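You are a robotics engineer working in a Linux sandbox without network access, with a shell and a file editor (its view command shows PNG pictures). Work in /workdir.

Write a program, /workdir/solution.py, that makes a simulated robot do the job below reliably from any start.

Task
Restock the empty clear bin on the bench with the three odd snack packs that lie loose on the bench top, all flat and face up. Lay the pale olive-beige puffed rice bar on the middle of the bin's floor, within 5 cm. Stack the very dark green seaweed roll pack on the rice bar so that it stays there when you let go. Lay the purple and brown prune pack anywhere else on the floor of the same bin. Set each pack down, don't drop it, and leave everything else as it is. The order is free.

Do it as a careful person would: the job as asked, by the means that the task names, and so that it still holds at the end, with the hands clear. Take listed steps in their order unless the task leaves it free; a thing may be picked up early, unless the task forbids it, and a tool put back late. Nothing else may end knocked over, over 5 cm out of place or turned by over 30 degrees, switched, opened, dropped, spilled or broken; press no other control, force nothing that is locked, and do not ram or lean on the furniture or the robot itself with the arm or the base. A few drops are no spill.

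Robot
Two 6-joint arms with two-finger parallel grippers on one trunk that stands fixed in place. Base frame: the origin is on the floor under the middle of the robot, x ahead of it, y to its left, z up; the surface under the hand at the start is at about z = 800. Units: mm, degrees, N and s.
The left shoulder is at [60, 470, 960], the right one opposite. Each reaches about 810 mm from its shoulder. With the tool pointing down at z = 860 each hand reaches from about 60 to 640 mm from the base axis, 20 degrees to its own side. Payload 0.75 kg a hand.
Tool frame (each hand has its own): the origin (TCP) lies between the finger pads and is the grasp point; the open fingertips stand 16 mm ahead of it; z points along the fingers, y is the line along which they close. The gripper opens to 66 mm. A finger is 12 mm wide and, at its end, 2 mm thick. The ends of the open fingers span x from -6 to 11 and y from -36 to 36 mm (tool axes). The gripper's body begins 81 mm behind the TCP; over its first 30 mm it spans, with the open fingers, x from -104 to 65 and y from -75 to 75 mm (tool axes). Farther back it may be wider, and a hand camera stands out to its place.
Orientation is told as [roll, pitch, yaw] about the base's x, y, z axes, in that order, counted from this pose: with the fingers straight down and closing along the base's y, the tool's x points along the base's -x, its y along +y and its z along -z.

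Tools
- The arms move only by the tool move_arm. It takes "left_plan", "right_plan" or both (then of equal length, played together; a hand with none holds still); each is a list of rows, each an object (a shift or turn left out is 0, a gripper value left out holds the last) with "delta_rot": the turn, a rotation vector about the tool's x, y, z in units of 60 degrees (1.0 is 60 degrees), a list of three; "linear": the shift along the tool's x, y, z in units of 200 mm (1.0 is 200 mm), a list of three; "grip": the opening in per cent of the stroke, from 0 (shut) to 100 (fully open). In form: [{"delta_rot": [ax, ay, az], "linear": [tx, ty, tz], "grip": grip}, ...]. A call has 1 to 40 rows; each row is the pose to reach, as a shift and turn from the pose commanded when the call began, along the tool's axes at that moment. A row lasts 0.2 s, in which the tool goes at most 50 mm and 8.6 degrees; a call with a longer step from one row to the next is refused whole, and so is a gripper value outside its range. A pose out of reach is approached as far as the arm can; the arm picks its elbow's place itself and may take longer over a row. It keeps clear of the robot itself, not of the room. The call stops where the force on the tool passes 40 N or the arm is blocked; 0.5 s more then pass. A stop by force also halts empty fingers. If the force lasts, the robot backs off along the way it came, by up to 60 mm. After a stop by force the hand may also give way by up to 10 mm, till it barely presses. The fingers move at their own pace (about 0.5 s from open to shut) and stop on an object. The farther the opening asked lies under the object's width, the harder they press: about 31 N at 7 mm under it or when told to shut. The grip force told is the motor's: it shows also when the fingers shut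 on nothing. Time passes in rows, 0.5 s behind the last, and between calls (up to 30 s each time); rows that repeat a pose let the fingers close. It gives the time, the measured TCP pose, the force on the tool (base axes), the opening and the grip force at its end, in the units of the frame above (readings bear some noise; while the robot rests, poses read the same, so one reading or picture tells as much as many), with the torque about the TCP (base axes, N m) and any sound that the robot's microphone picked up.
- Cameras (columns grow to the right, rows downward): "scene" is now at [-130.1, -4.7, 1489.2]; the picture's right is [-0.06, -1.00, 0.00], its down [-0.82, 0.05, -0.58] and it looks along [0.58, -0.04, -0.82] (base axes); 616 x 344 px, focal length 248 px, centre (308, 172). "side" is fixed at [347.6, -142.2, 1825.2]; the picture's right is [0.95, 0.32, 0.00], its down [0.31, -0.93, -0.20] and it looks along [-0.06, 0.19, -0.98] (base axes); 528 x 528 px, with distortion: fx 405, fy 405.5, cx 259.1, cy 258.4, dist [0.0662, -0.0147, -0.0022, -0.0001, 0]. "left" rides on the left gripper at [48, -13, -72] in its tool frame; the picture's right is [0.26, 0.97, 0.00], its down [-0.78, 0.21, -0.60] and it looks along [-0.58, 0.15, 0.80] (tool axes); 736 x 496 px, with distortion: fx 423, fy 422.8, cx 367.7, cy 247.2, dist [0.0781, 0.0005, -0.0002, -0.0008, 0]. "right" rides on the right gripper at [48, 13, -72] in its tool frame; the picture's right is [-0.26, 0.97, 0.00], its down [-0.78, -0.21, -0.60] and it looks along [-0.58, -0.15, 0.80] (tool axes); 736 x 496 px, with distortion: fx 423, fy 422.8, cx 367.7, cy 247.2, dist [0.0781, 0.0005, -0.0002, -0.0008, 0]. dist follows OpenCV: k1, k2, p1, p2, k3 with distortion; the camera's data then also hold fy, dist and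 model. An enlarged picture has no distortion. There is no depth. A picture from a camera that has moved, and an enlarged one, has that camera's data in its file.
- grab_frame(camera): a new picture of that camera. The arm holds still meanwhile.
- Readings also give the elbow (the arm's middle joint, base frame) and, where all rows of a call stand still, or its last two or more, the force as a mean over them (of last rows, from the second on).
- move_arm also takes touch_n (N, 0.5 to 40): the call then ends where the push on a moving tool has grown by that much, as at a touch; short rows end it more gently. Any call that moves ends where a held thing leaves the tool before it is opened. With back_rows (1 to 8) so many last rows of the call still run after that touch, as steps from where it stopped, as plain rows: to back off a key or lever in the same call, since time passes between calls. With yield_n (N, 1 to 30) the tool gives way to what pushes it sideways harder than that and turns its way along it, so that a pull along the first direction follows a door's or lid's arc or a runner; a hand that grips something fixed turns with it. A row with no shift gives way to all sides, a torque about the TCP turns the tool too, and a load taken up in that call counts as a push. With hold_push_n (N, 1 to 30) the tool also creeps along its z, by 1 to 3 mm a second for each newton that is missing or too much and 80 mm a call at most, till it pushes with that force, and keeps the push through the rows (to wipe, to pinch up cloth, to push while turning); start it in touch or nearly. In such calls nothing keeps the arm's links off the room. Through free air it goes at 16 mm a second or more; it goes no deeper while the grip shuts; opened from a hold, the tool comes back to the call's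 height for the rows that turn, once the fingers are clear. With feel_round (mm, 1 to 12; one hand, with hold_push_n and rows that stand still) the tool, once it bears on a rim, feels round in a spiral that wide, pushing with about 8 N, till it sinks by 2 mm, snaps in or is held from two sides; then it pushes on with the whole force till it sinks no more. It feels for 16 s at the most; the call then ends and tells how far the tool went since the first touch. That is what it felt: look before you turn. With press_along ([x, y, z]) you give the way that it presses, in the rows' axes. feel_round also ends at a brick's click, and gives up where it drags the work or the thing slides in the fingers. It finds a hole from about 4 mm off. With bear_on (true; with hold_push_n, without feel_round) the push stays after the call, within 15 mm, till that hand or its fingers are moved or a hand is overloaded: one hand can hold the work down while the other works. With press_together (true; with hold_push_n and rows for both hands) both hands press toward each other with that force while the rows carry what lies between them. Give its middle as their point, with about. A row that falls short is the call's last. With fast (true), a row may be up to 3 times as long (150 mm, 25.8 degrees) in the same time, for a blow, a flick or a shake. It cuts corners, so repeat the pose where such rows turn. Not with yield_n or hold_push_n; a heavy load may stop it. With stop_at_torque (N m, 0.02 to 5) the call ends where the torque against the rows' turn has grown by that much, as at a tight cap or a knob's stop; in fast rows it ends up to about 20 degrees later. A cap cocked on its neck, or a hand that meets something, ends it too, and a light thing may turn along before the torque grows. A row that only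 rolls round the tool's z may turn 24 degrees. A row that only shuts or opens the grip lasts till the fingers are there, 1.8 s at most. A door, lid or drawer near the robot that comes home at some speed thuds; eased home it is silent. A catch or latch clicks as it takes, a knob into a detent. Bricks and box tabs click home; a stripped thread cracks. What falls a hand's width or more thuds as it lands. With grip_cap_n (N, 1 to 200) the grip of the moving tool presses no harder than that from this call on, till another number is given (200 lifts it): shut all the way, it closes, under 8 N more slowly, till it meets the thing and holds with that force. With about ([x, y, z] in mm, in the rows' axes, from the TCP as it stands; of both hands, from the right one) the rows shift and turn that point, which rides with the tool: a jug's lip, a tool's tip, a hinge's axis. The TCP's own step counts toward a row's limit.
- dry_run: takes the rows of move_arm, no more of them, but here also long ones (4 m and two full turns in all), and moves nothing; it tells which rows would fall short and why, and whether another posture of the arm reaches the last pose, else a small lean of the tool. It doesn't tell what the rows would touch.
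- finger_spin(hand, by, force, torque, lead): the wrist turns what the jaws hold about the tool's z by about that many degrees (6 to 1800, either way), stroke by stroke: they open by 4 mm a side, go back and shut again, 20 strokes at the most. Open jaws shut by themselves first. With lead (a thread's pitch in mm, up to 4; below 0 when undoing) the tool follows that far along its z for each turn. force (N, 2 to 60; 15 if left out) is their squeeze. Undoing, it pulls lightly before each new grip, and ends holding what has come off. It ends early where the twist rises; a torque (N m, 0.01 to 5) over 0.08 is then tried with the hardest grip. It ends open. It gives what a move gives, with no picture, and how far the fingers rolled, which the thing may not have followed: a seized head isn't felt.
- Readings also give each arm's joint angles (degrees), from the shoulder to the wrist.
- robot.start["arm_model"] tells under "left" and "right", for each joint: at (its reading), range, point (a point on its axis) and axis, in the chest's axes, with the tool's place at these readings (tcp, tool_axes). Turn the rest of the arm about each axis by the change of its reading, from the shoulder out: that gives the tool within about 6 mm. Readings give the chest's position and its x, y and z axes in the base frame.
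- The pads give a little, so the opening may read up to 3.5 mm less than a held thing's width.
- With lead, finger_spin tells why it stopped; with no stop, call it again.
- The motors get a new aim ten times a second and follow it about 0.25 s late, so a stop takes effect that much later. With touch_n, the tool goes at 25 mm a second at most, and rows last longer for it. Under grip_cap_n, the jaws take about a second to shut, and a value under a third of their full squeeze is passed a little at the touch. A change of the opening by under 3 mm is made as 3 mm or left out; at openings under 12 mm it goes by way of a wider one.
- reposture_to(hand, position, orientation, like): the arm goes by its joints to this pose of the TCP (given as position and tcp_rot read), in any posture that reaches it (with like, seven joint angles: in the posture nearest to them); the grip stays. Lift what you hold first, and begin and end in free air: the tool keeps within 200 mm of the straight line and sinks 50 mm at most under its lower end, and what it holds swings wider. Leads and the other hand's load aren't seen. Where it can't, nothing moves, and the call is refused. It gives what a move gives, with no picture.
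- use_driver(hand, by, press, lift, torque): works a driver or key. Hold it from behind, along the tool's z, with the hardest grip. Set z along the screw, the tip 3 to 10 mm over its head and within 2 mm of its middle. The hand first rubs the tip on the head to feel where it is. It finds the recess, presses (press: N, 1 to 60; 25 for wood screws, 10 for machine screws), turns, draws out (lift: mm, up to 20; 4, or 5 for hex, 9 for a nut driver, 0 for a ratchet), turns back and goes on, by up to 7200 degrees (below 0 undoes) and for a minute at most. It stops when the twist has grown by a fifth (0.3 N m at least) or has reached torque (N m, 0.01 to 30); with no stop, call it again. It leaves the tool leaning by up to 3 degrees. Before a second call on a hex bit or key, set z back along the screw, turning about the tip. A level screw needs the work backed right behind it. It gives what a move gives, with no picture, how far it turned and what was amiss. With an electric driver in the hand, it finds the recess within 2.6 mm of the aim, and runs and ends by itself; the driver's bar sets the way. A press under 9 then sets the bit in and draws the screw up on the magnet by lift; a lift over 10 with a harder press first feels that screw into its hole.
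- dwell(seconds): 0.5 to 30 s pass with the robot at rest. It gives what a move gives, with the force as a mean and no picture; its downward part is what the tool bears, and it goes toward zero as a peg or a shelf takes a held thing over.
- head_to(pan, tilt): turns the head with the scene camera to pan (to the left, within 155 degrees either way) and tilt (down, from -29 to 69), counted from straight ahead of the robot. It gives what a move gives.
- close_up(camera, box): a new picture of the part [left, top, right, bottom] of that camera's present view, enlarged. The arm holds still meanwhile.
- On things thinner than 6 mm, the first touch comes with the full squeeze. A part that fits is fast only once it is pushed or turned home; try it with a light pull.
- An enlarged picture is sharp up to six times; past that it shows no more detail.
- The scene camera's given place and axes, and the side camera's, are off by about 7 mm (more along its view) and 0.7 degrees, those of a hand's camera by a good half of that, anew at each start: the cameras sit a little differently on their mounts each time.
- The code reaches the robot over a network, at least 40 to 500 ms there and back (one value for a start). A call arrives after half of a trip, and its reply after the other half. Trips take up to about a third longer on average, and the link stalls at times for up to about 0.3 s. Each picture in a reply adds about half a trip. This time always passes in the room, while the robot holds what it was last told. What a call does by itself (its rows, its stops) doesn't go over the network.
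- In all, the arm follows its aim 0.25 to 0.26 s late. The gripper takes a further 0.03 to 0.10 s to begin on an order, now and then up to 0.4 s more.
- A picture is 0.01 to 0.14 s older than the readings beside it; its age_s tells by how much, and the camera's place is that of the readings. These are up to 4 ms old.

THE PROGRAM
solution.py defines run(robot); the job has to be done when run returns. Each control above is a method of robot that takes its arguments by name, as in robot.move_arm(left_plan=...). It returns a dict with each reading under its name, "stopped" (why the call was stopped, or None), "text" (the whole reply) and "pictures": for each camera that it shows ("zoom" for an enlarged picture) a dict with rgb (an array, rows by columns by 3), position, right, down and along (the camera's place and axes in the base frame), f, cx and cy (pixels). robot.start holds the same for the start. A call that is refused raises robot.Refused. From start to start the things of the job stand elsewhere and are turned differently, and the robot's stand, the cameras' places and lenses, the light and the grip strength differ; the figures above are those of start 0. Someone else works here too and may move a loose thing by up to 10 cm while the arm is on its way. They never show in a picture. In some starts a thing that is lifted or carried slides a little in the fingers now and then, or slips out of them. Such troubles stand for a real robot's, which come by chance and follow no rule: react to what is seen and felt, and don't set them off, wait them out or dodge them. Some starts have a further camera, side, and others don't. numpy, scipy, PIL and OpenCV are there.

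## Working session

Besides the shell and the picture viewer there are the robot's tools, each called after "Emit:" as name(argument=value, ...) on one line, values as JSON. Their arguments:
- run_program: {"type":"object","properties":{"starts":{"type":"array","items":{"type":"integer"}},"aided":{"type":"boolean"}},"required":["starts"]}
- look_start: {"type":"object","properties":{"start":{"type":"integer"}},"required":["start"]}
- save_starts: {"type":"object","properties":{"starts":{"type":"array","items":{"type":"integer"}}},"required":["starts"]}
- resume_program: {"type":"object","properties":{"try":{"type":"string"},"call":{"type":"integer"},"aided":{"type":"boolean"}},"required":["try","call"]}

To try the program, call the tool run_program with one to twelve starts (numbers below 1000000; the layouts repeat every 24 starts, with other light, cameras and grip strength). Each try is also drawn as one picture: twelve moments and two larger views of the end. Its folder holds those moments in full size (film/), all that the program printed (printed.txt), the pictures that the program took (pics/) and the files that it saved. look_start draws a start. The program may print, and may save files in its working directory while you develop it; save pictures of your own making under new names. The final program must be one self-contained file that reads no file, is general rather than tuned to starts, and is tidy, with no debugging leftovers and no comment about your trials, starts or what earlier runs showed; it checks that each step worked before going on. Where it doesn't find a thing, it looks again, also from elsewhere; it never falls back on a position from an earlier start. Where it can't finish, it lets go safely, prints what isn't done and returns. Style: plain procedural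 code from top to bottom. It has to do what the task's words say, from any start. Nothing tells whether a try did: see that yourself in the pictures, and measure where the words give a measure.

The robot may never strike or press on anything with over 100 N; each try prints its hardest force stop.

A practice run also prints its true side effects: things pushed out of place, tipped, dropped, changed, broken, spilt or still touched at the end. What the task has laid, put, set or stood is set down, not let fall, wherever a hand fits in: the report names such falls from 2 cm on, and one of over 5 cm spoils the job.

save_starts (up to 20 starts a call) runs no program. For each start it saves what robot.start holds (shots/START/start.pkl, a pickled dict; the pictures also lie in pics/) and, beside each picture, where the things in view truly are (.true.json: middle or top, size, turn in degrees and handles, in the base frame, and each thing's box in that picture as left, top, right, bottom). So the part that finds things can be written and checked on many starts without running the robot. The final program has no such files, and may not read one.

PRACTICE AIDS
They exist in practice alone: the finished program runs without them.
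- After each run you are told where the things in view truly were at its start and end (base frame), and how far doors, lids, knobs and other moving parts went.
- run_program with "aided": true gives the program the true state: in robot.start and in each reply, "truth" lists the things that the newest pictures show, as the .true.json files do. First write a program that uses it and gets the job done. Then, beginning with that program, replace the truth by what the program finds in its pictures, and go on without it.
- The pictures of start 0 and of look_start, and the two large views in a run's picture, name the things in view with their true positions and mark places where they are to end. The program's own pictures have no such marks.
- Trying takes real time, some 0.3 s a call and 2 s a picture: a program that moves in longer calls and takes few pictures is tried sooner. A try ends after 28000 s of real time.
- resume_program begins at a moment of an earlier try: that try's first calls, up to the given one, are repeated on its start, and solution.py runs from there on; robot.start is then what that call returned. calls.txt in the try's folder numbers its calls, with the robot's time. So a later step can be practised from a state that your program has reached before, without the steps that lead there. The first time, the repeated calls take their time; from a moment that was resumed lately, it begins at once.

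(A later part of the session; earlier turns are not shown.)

View /workdir/my/a.png

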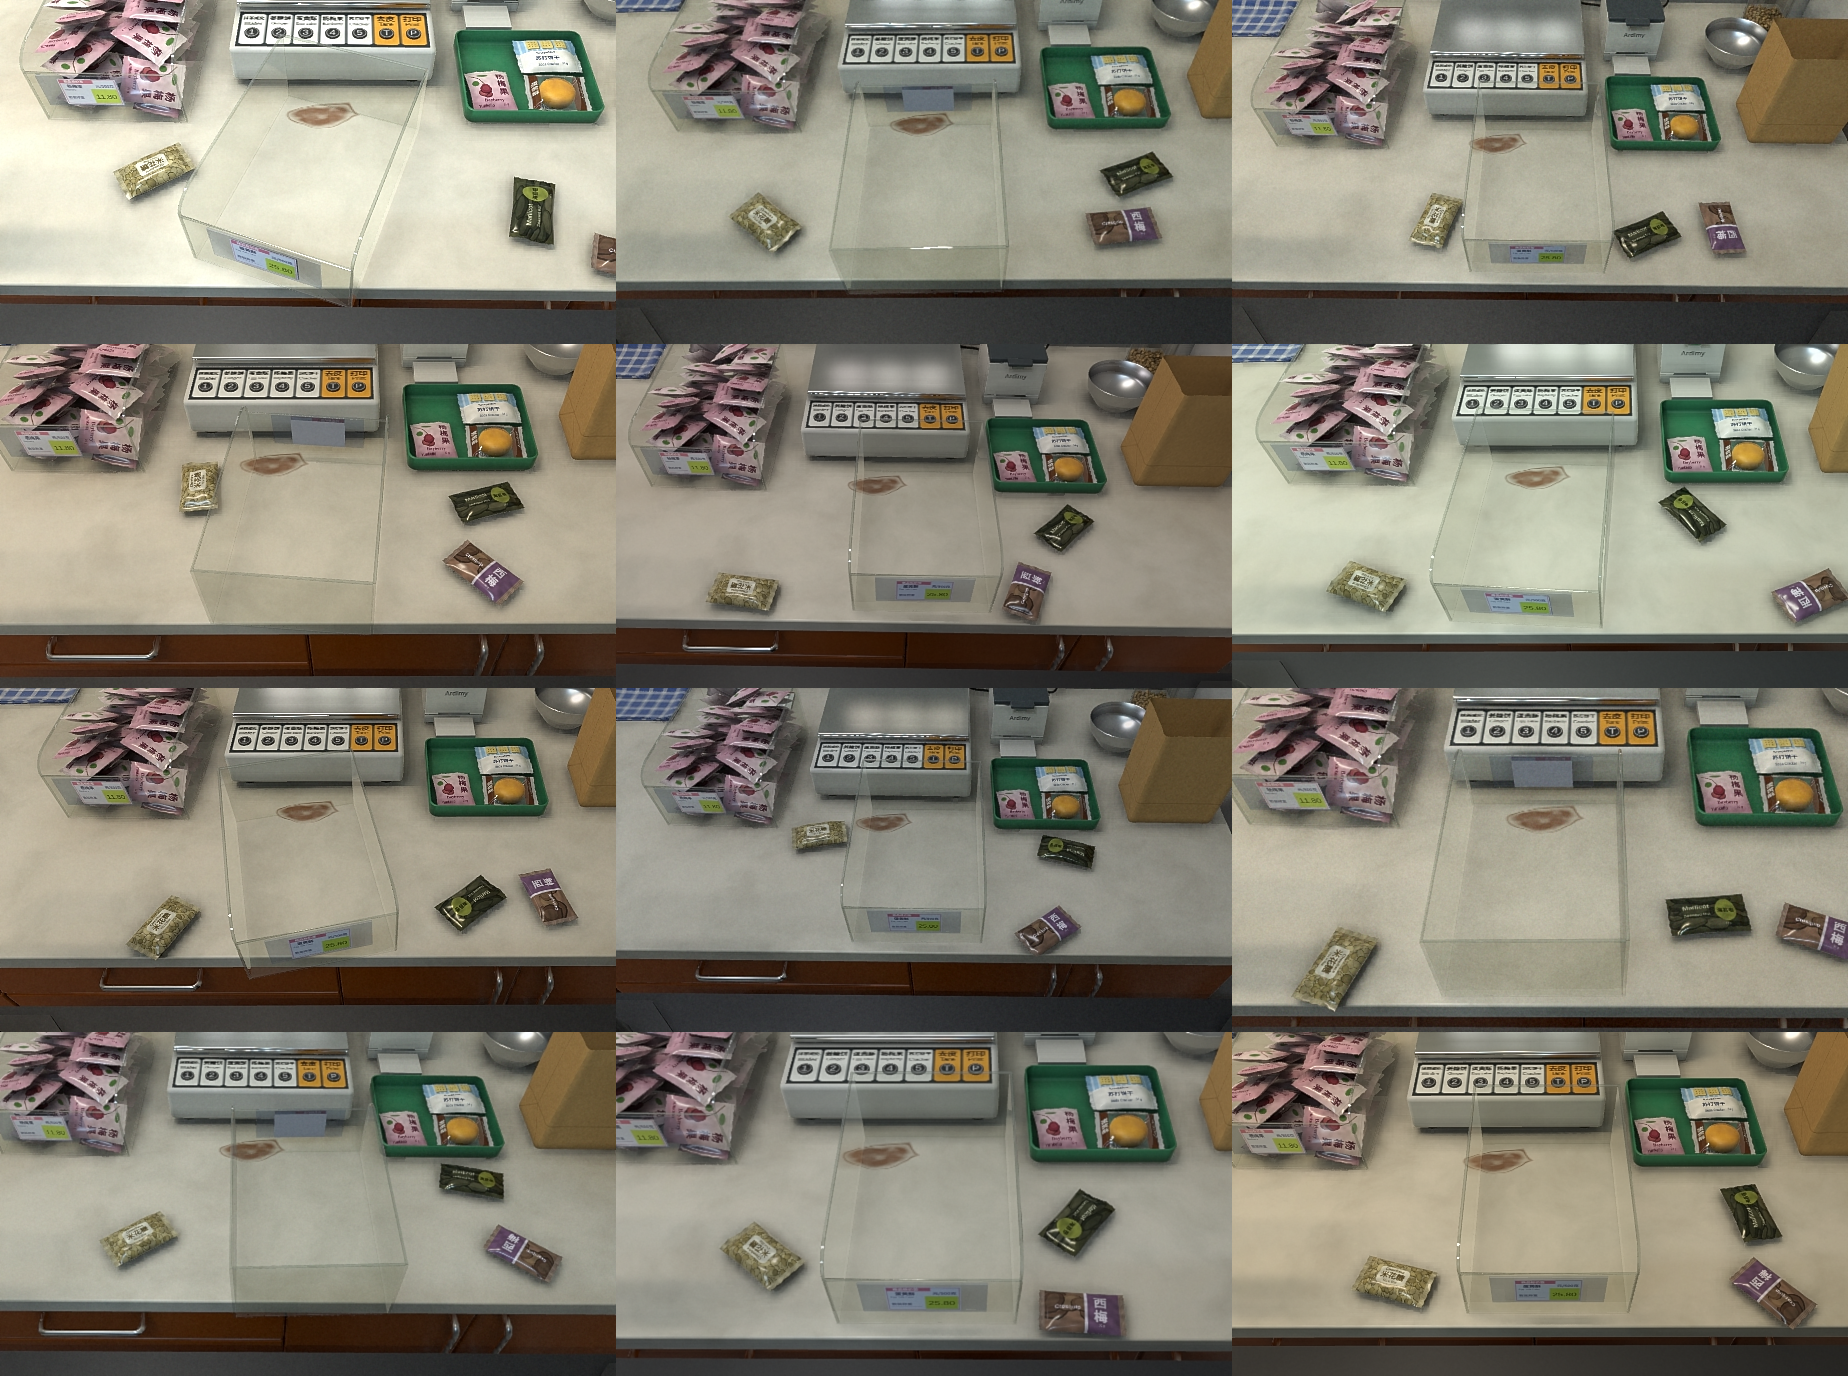

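View /workdir/my/b.png

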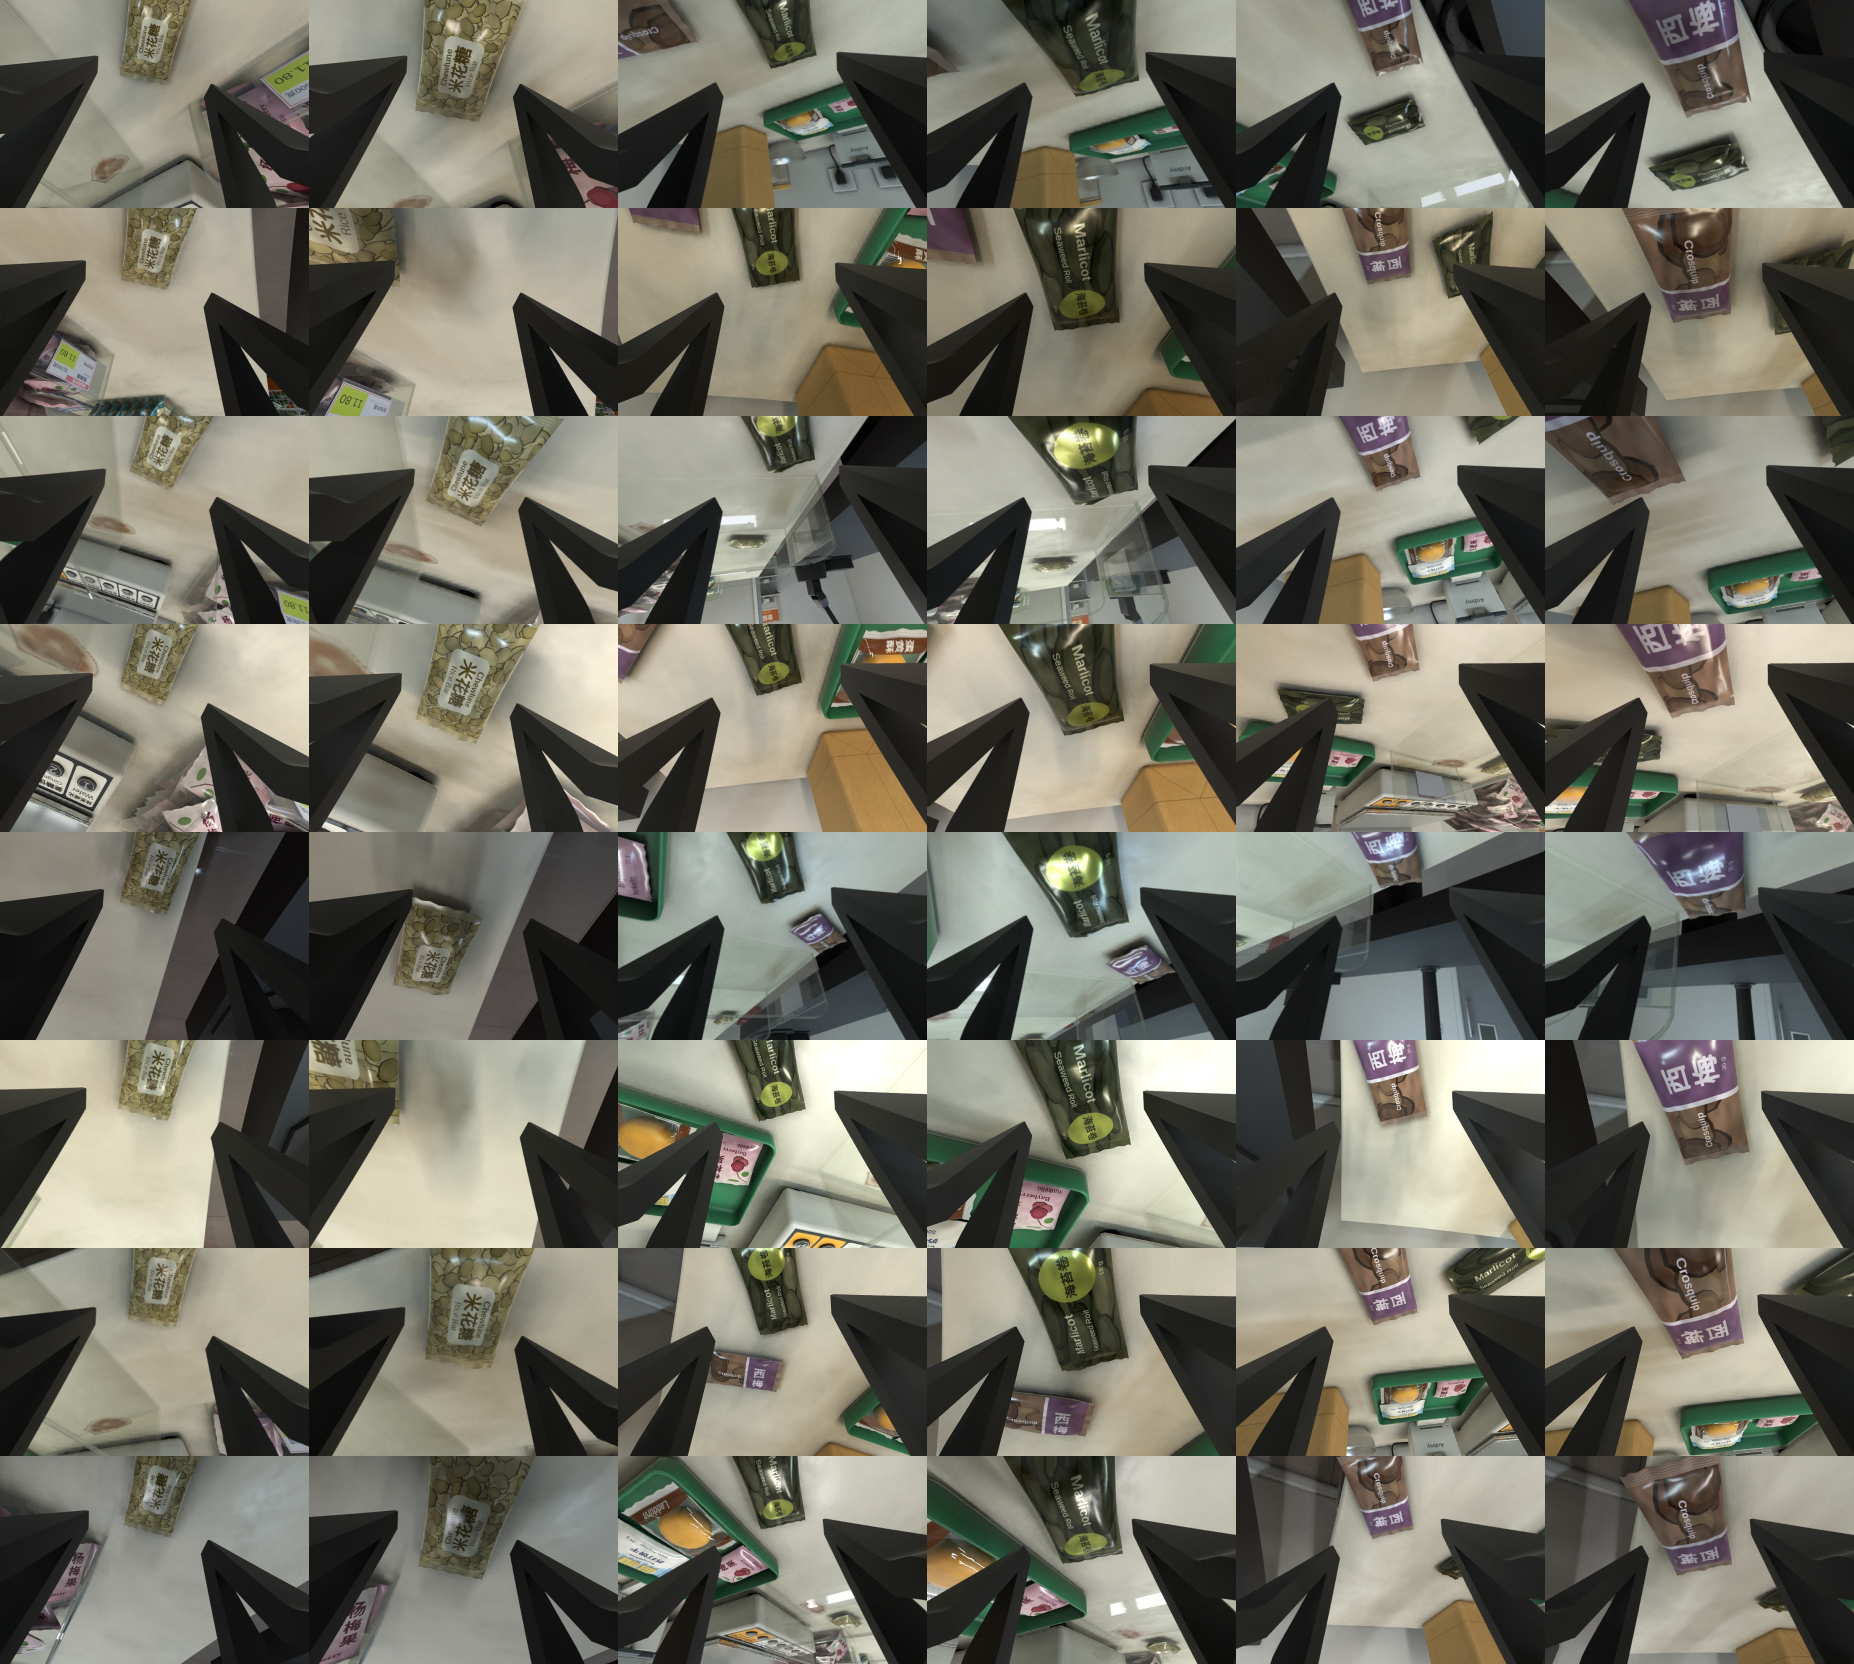

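```bash
cd /workdir; ls; ls runs my; cat geo.py; cat mot.py; cat log_tail.py; cat feas.py; cat solution.py | head -150
```

```text
feas.py
geo.py
log_tail.py
mont.py
mot.py
my
pics
runs
shots
solution.py
start0
t1.py
tab.py
my:
a.png
b.png

runs:
003_start0
004_start6
005_start6
006_start6
007_start10
007_start13
007_start14
007_start18
007_start19
007_start2
007_start20
007_start22
007_start23
007_start3
007_start7
007_start8
import numpy as np, cv2, pickle
from scipy.spatial.transform import Rotation as Rot
R0=np.diag([-1.,1,-1])
def rot(rpy): return Rot.from_euler('xyz',rpy,degrees=True).as_matrix()@R0
def proj(c,P):
    d=np.asarray(P,float)-c['position']
    x=d@c['right']/(d@c['along']); y=d@c['down']/(d@c['along'])
    if 'dist' in c:
        k=c['dist']; r2=x*x+y*y; g=1+k[0]*r2+k[1]*r2*r2
        x,y=x*g+2*k[2]*x*y+k[3]*(r2+2*x*x), y*g+k[2]*(r2+2*y*y)+2*k[3]*x*y
    return np.stack([c['cx']+c['f']*x,c['cy']+c.get('fy',c['f'])*y],-1)
def bgr(c,k=1): 
    im=c['rgb'][...,::-1].copy()
    return im if k==1 else cv2.resize(im,None,fx=k,fy=k,interpolation=cv2.INTER_CUBIC)
def line(im,c,P,k=1,col=(0,0,255)):
    u=proj(c,P)*k
    cv2.polylines(im,[np.int32((u-0.5)*16)],False,col,1,cv2.LINE_AA,4)
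def grid(ims,cols):
    h=max(i.shape[0] for i in ims);w=max(i.shape[1] for i in ims)
    rows=(len(ims)+cols-1)//cols
    M=np.zeros((rows*h,cols*w,3),np.uint8)
    for k,i in enumerate(ims):
        if i.ndim==2: i=np.dstack([i]*3)
        M[k//cols*h:k//cols*h+i.shape[0],k%cols*w:k%cols*w+i.shape[1]]=i
    return M
def load(d):
    log=pickle.load(open(d+'/log.pkl','rb'))
    for n,kw,out in log:
        for p in out.get('pictures',{}).values():
            if 'png' in p: p['rgb']=cv2.imdecode(p.pop('png'),1)
    return log
import numpy as np, cv2, pickle
from scipy.spatial.transform import Rotation as Rot
np.set_printoptions(suppress=True,linewidth=200)
DOWN=np.diag([-1.,1,-1])
SHOULDER={'left':np.array([60,470,960.]),'right':np.array([60,-470,960.])}
def wrap(a): return (a+180)%360-180
def axes(pose): return Rot.from_euler('yxz',[-pose[4],pose[3],pose[5]],degrees=True).as_matrix()@DOWN
def radial(hand,p): return np.degrees(np.arctan2(p[1]-SHOULDER[hand][1],p[0]-SHOULDER[hand][0]))
def read_pose(s,hand):
    p=np.array(s[hand+'_position'],float)
    a,b,c=Rot.from_euler('xyz',s[hand+'_tcp_rot'],degrees=True).as_euler('yxz',degrees=True)
    r=radial(hand,p)
    return np.r_[p,b,-a,r+wrap(c-r)]
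S={}
def init(robot):
    S['r']=robot; S['s']=robot.start; S['aim']={h:read_pose(robot.start,h) for h in SHOULDER}
def now(h): return read_pose(S['s'],h)
def go(h,*way,grip=None,step=35,hold=0,quiet=False,**kw):
    poses=[];a=S['aim'][h]
    for b in way:
        b=np.array(b,float)
        n=max(1,int(np.ceil(max(np.linalg.norm(b[:3]-a[:3])/step,np.abs(b[3:]-a[3:]).sum()/8))))
        poses+=[a+(b-a)*k/n for k in range(1,n+1)];a=b
    poses+=[a]*hold
    for i in range(0,len(poses),40):
        a=S['aim'][h];R=axes(a)
        rows=[dict(linear=list(R.T@(q[:3]-a[:3])/200),delta_rot=list(Rot.from_matrix(R.T@axes(q)).as_rotvec(degrees=True)/60)) for q in poses[i:i+40]]
        if grip is not None:
            for r in rows: r['grip']=grip
        s=S['s']=S['r'].move_arm(**{h+'_plan':rows},**kw)
        S['aim'][h]=poses[i:i+40][-1]
        short='out of reach' in s['text']
        if not quiet or s['stopped'] or short: print(h[0],round(s['t'],1),'aim',S['aim'][h].round(0),'at',now(h).round(1),'F',s[h+'_ft_force'],'w',s[h+'_grip_width'],s[h+'_finger_force'],s['stopped'])
        if s['stopped'] or short:
            print('   ',[l for l in s['text'].split('\n') if not l.startswith(('left_','right_','chest','head','t:'))])
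            S['aim'][h]=now(h); return False
    return True
def settle(h,goal,n=3,tol=1.0):
    goal=np.array(goal,float)
    for k in range(n):
        e=goal-now(h)
        if np.linalg.norm(e[:2])<tol and abs(e[2])<3: break
        go(h,S['aim'][h]+np.r_[e[:3],0,0,0],quiet=True)
    print('settled',(now(h)-goal).round(1),k)
def truths(s):
    th={}
    for t in s['truth']:
        if t['name']=='egg yolk cake bin' and 'top' in t: th['bin']=(t['top'][0],t['top'][1],t['yaw']+90)
        for k in('rice','seaweed','prune'):
            if k in t['name']: th[k]=(*t['centre'],t.get('yaw'),t.get('tilt'))
    return th


class _Log:
    def __init__(self, robot):
        self._r = robot; self.start = robot.start; self.Refused = robot.Refused; self.log = [('start', {}, robot.start)]
    def __getattr__(self, name):
        f = getattr(self._r, name)
        def call(**kw):
            out = f(**kw); self.log.append((name, kw, out)); return out
        return call
_run = run
def run(robot):
    import pickle, zlib
    r = _Log(robot)
    try: _run(r)
    finally:
        for n, kw, out in r.log:
            for p in out.get('pictures', {}).values():
                if 'rgb' in p: p['png'] = cv2.imencode('.png', p.pop('rgb'))[1]
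        pickle.dump(r.log, open('log.pkl', 'wb'))
import json,glob,itertools
from geo import *
def truth(s):
    th={}
    for f in glob.glob(f'shots/{s}/pics/*.true.json'):
        for t in json.load(open(f))['things']:
            if t['name']=='egg yolk cake bin' and 'top' in t: th['bin']=(t['top'][0],t['top'][1],t['yaw']+90)
            for k in('rice','seaweed','prune'):
                if k in t['name']: th[k]=(t['centre'][0],t['centre'][1],t['yaw'])
    return th
def edges(P,step=8):
    out=[]
    for a,b in P:
        a=np.array(a,float);b=np.array(b,float);n=int(np.linalg.norm(a-b)/step)+2
        out.append(np.linspace(a,b,n))
    return np.vstack(out)
def box(x,y,z):
    C=list(itertools.product(x,y,z)); return [(a,b) for a,b in itertools.combinations(C,2) if sum(u!=v for u,v in zip(a,b))==1]
def hand(side):
    E=[]
    for s in(1,-1):
        E+=[((-6,36*s,16),(-22,55*s,-45)),((11,36*s,16),(22,55*s,-45)),((-22,55*s,-45),(-20,56*s,-72)),((22,55*s,-45),(20,56*s,-72))]
    E+=box((-22,20),(-75,75),(-72,-98))+box((-35,25),(-25,25),(-72,-135))+box((45,65),(-13*side-10,-13*side+10),(-66,-92))+box((-104,-60),(-22,22),(-92,-145))+box((-35,35),(-35,35),(-135,-230))
    return edges(E,12)
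SH={1:np.array([60,470,960.]),-1:np.array([60,-470,960.])}
def Rz(a): return Rot.from_euler('z',a,degrees=True).as_matrix()
def tool(yaw,lean,roll=0): return Rz(yaw)@Rot.from_euler('xy',[roll,-lean],degrees=True).as_matrix()@R0
def clear(P,b,inside):
    q=(P-[b[0],b[1],800])@Rz(b[2])
    if inside: d=np.minimum(156-abs(q[...,0]),106-abs(q[...,1]))
    else:
        a=abs(q[...,0])-162;c=abs(q[...,1])-110
        d=np.where((a>0)&(c>0),np.hypot(a,c),np.maximum(a,c))
    dz=(q[...,2]-np.where(q[...,0]<-150,97,125))*2
    return np.where((d>0)&(dz>0),np.hypot(d,dz),np.maximum(d,dz)).min(-1)
if __name__=='__main__':
  for s in range(24):
    t=truth(s);b=t['bin'];txt=f'{s:2d} '
    for name,side in(('rice',1),('seaweed',-1),('prune',-1)):
        H=hand(side);x,y,a=t[name]
        res=[]
        for lean in(0,15,30):
            best=max((clear(H@tool(a+f,lean).T+[x,y,821],b,False),f) for f in(0,180))
            res.append(int(best[0]))
        r10=max(clear(H@tool(a+f,l,r).T+[x,y,825],b,False) for f in(0,180) for r in(-10,10) for l in (0,15,30))
        txt+=f'{name} {res} roll10 {int(r10)} | '
    print(txt)
  for s in range(24):
    t=truth(s);b=t['bin'];txt=f'{s:2d} '
    for side,z in((1,825),(-1,853)):
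        H=hand(side)
        for off in(0,20):
            res=[]
            for lean in(0,10,20,30,40):
                best=(-99,0)
                for yaw in range(-180,180,10):
                    R=tool(yaw,lean)
                    for dx,dy in([(0,0)] if off==0 else [(0,0)]+[(off*np.cos(k*np.pi/4),off*np.sin(k*np.pi/4)) for k in range(8)]):
                        p=np.array([b[0]+dx,b[1]+dy,z])
                        if np.linalg.norm(p-200*R[:,2]-SH[side])>592: continue
                        best=max(best,(int(clear(H@R.T+p,b,True)),yaw))
                res.append('%3d@%4d'%best if best[0]>-99 else '   -    ')
            txt+=' '.join(res)+' | '
        print(txt); txt='   '
import numpy as np, cv2, pickle
from scipy.spatial.transform import Rotation as Rot
np.set_printoptions(suppress=True,linewidth=200)
DOWN=np.diag([-1.,1,-1])
SHOULDER={'left':np.array([60,470,960.]),'right':np.array([60,-470,960.])}
def wrap(a): return (a+180)%360-180
def axes(pose): return Rot.from_euler('yxz',[-pose[4],pose[3],pose[5]],degrees=True).as_matrix()@DOWN
def radial(hand,p): return np.degrees(np.arctan2(p[1]-SHOULDER[hand][1],p[0]-SHOULDER[hand][0]))
def read_pose(s,hand):
    p=np.array(s[hand+'_position'],float)
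    a,b,c=Rot.from_euler('xyz',s[hand+'_tcp_rot'],degrees=True).as_euler('yxz',degrees=True)
    r=radial(hand,p)
    return np.r_[p,b,-a,r+wrap(c-r)]
S={}
def init(robot):
    S['r']=robot; S['s']=robot.start; S['aim']={h:read_pose(robot.start,h) for h in SHOULDER}
def now(h): return read_pose(S['s'],h)
def go(h,*way,grip=None,step=35,hold=0,quiet=False,**kw):
    poses=[];a=S['aim'][h]
    for b in way:
        b=np.array(b,float)
        n=max(1,int(np.ceil(max(np.linalg.norm(b[:3]-a[:3])/step,np.abs(b[3:]-a[3:]).sum()/8))))
        poses+=[a+(b-a)*k/n for k in range(1,n+1)];a=b
    poses+=[a]*hold
    for i in range(0,len(poses),40):
        a=S['aim'][h];R=axes(a)
        rows=[dict(linear=list(R.T@(q[:3]-a[:3])/200),delta_rot=list(Rot.from_matrix(R.T@axes(q)).as_rotvec(degrees=True)/60)) for q in poses[i:i+40]]
        if grip is not None:
            for r in rows: r['grip']=grip
        s=S['s']=S['r'].move_arm(**{h+'_plan':rows},**kw)
        S['aim'][h]=poses[i:i+40][-1]
        short='out of reach' in s['text']
        if not quiet or s['stopped'] or short: print(h[0],round(s['t'],1),'aim',S['aim'][h].round(0),'at',now(h).round(1),'F',s[h+'_ft_force'],'w',s[h+'_grip_width'],s[h+'_finger_force'],s['stopped'])
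        if s['stopped'] or short:
            print('   ',[l for l in s['text'].split('\n') if not l.startswith(('left_','right_','chest','head','t:'))])
            S['aim'][h]=now(h); return False
    return True
def settle(h,goal,n=3,tol=1.0):
    goal=np.array(goal,float)
    for k in range(n):
        e=goal-now(h)
        if np.linalg.norm(e[:2])<tol and abs(e[2])<3: break
        go(h,S['aim'][h]+np.r_[e[:3],0,0,0],quiet=True)
    print('settled',(now(h)-goal).round(1),k)
def truths(s):
    th={}
    for t in s['truth']:
        if t['name']=='egg yolk cake bin' and 'top' in t: th['bin']=(t['top'][0],t['top'][1],t['yaw']+90)
        for k in('rice','seaweed','prune'):
            if k in t['name']: th[k]=(*t['centre'],t.get('yaw'),t.get('tilt'))
    return th
import itertools
def edges(P,step=12):
    return np.vstack([np.linspace(a,b,int(np.linalg.norm(np.subtract(a,b))/step)+2) for a,b in P])
def box(x,y,z):
    C=list(itertools.product(x,y,z)); return [(a,b) for a,b in itertools.combinations(C,2) if sum(u!=v for u,v in zip(a,b))==1]
def hull(side):
    E=[]
    for s in(1,-1):
        E+=[((-6,36*s,16),(-22,55*s,-45)),((11,36*s,16),(22,55*s,-45)),((-22,55*s,-45),(-20,56*s,-72)),((22,55*s,-45),(20,56*s,-72))]
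    E+=box((-22,20),(-75,75),(-71,-98))+box((-35,25),(-25,25),(-72,-135))+box((45,65),(-13*side-10,-13*side+10),(-66,-92))+box((-104,-60),(-22,22),(-92,-145))+box((-35,35),(-35,35),(-135,-230))
    return edges(E)
def clear(P,b,H=125):
    q=(P-[b[0],b[1],800])@Rot.from_euler('z',b[2],degrees=True).as_matrix()
    a=abs(q[...,0])-162;c=abs(q[...,1])-110
    d=np.where((a>0)&(c>0),np.hypot(a,c),np.maximum(a,c)); dz=(q[...,2]-H)*2
    return np.where((d>0)&(dz>0),np.hypot(d,dz),np.maximum(d,dz)).min(-1)
def fit(h,q):
    q=np.array(q,float);w=q[:3]-200*axes(q)[:,2]-SHOULDER[h]
    r=np.hypot(*w[:2]);m=np.sqrt(585**2-w[2]**2)
    if r>m:q[:2]-=w[:2]*(1-m/r)
    return q
def run(robot):
    init(robot); T=truths(robot.start); print(T)
    kx=[t['centre'][0] for t in robot.start['truth'] if 'print key' in t['name']]+[621]
    ky=[t['centre'][1] for t in robot.start['truth'] if 'print key' in t['name']]+[-61]
    rng=np.random.default_rng(int(T['rice'][0]))
    park={'left':[300,470,1070,0,0,0],'right':[280,-440,1090,0,0,0]}
    for h in park:
        q=now(h);q[2]=max(q[2],1030);go(h,fit(h,q),park[h],quiet=True)
    S['s']=robot.head_to(pan=0,tilt=54)
    cam=robot.grab_frame(camera='scene')['pictures']['scene']
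    def zoom_on(P,k):
        c=cam; d=np.array(P)-c['position']; u=c['cx']+c['f']*(d@c['right'])/(d@c['along']); v=c['cy']+c['f']*(d@c['down'])/(d@c['along'])
        return robot.close_up(camera='scene',box=[u-308/k,v-172/k,u+308/k,v+172/k])
    zoom_on([400,220,830],2.2);zoom_on([400,-220,830],2.2);zoom_on([*T['bin'][:2],850],2.3)
    for name,h in(('rice','left'),('seaweed','right'),('prune','right')):
        x,y,z,a,_=T[name]
        zoom_on([x,y,z],6)
        H=hull(1 if h=='left' else -1);opts=[]
        for lean in(0,15,30):
            for f in(0,180):
                for roll in(0,10,-10):
                    r=radial(h,[x,y]);yaw=r+wrap(a+f-r)
                    if abs(yaw-r)>130: continue
                    g=np.array([x,y,z+8,roll,lean,yaw]);R=axes(g)
                    way=[g-np.r_[R[:,2]*d,0,0,0] for d in(110,65,38)]
                    if any(np.abs(fit(h,q)-q).max()>0 for q in way) or np.hypot(*(way[0][:3]-200*R[:,2]-SHOULDER[h])[:2])<200: continue
                    c=min(min(clear(H@R.T+q[:3],T['bin']),clear(H@R.T+q[:3],(kx[0]+45,ky[0]+441,0)),clear(H@R.T+q[:3],(kx[0]+60,ky[0]-480,0),200)) for q in way)
                    opts.append((min(c,25)-abs(roll)/2+rng.random()*3,c,way))
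        if not opts: continue
        _,c,way=max(opts,key=lambda o:o[0]); print(name,c,way[-1].round())
        if c<10: continue
        top=way[0].copy();top[2]=990;top=fit(h,top)
        go(h,top,quiet=True)
        for q in way:
            go(h,q-[0,0,6,0,0,0],quiet=True,step=20);S['s']=robot.dwell(seconds=0.5); robot.grab_frame(camera=h)
        go(h,way[0],top,quiet=True)
        if name!='seaweed': go(h,park[h],quiet=True)


class _Log:
    def __init__(self, robot):
        self._r = robot; self.start = robot.start; self.Refused = robot.Refused; self.log = [('start', {}, robot.start)]
    def __getattr__(self, name):
        f = getattr(self._r, name)
        def call(**kw):
            out = f(**kw); self.log.append((name, kw, out)); return out
        return call
_run = run
def run(robot):
    import pickle, zlib
    r = _Log(robot)
    try: _run(r)
    finally:
        for n, kw, out in r.log:
            for p in out.get('pictures', {}).values():
                if 'rgb' in p: p['png'] = cv2.imencode('.png', p.pop('rgb'))[1]
        pickle.dump(r.log, open('log.pkl', 'wb'))
```

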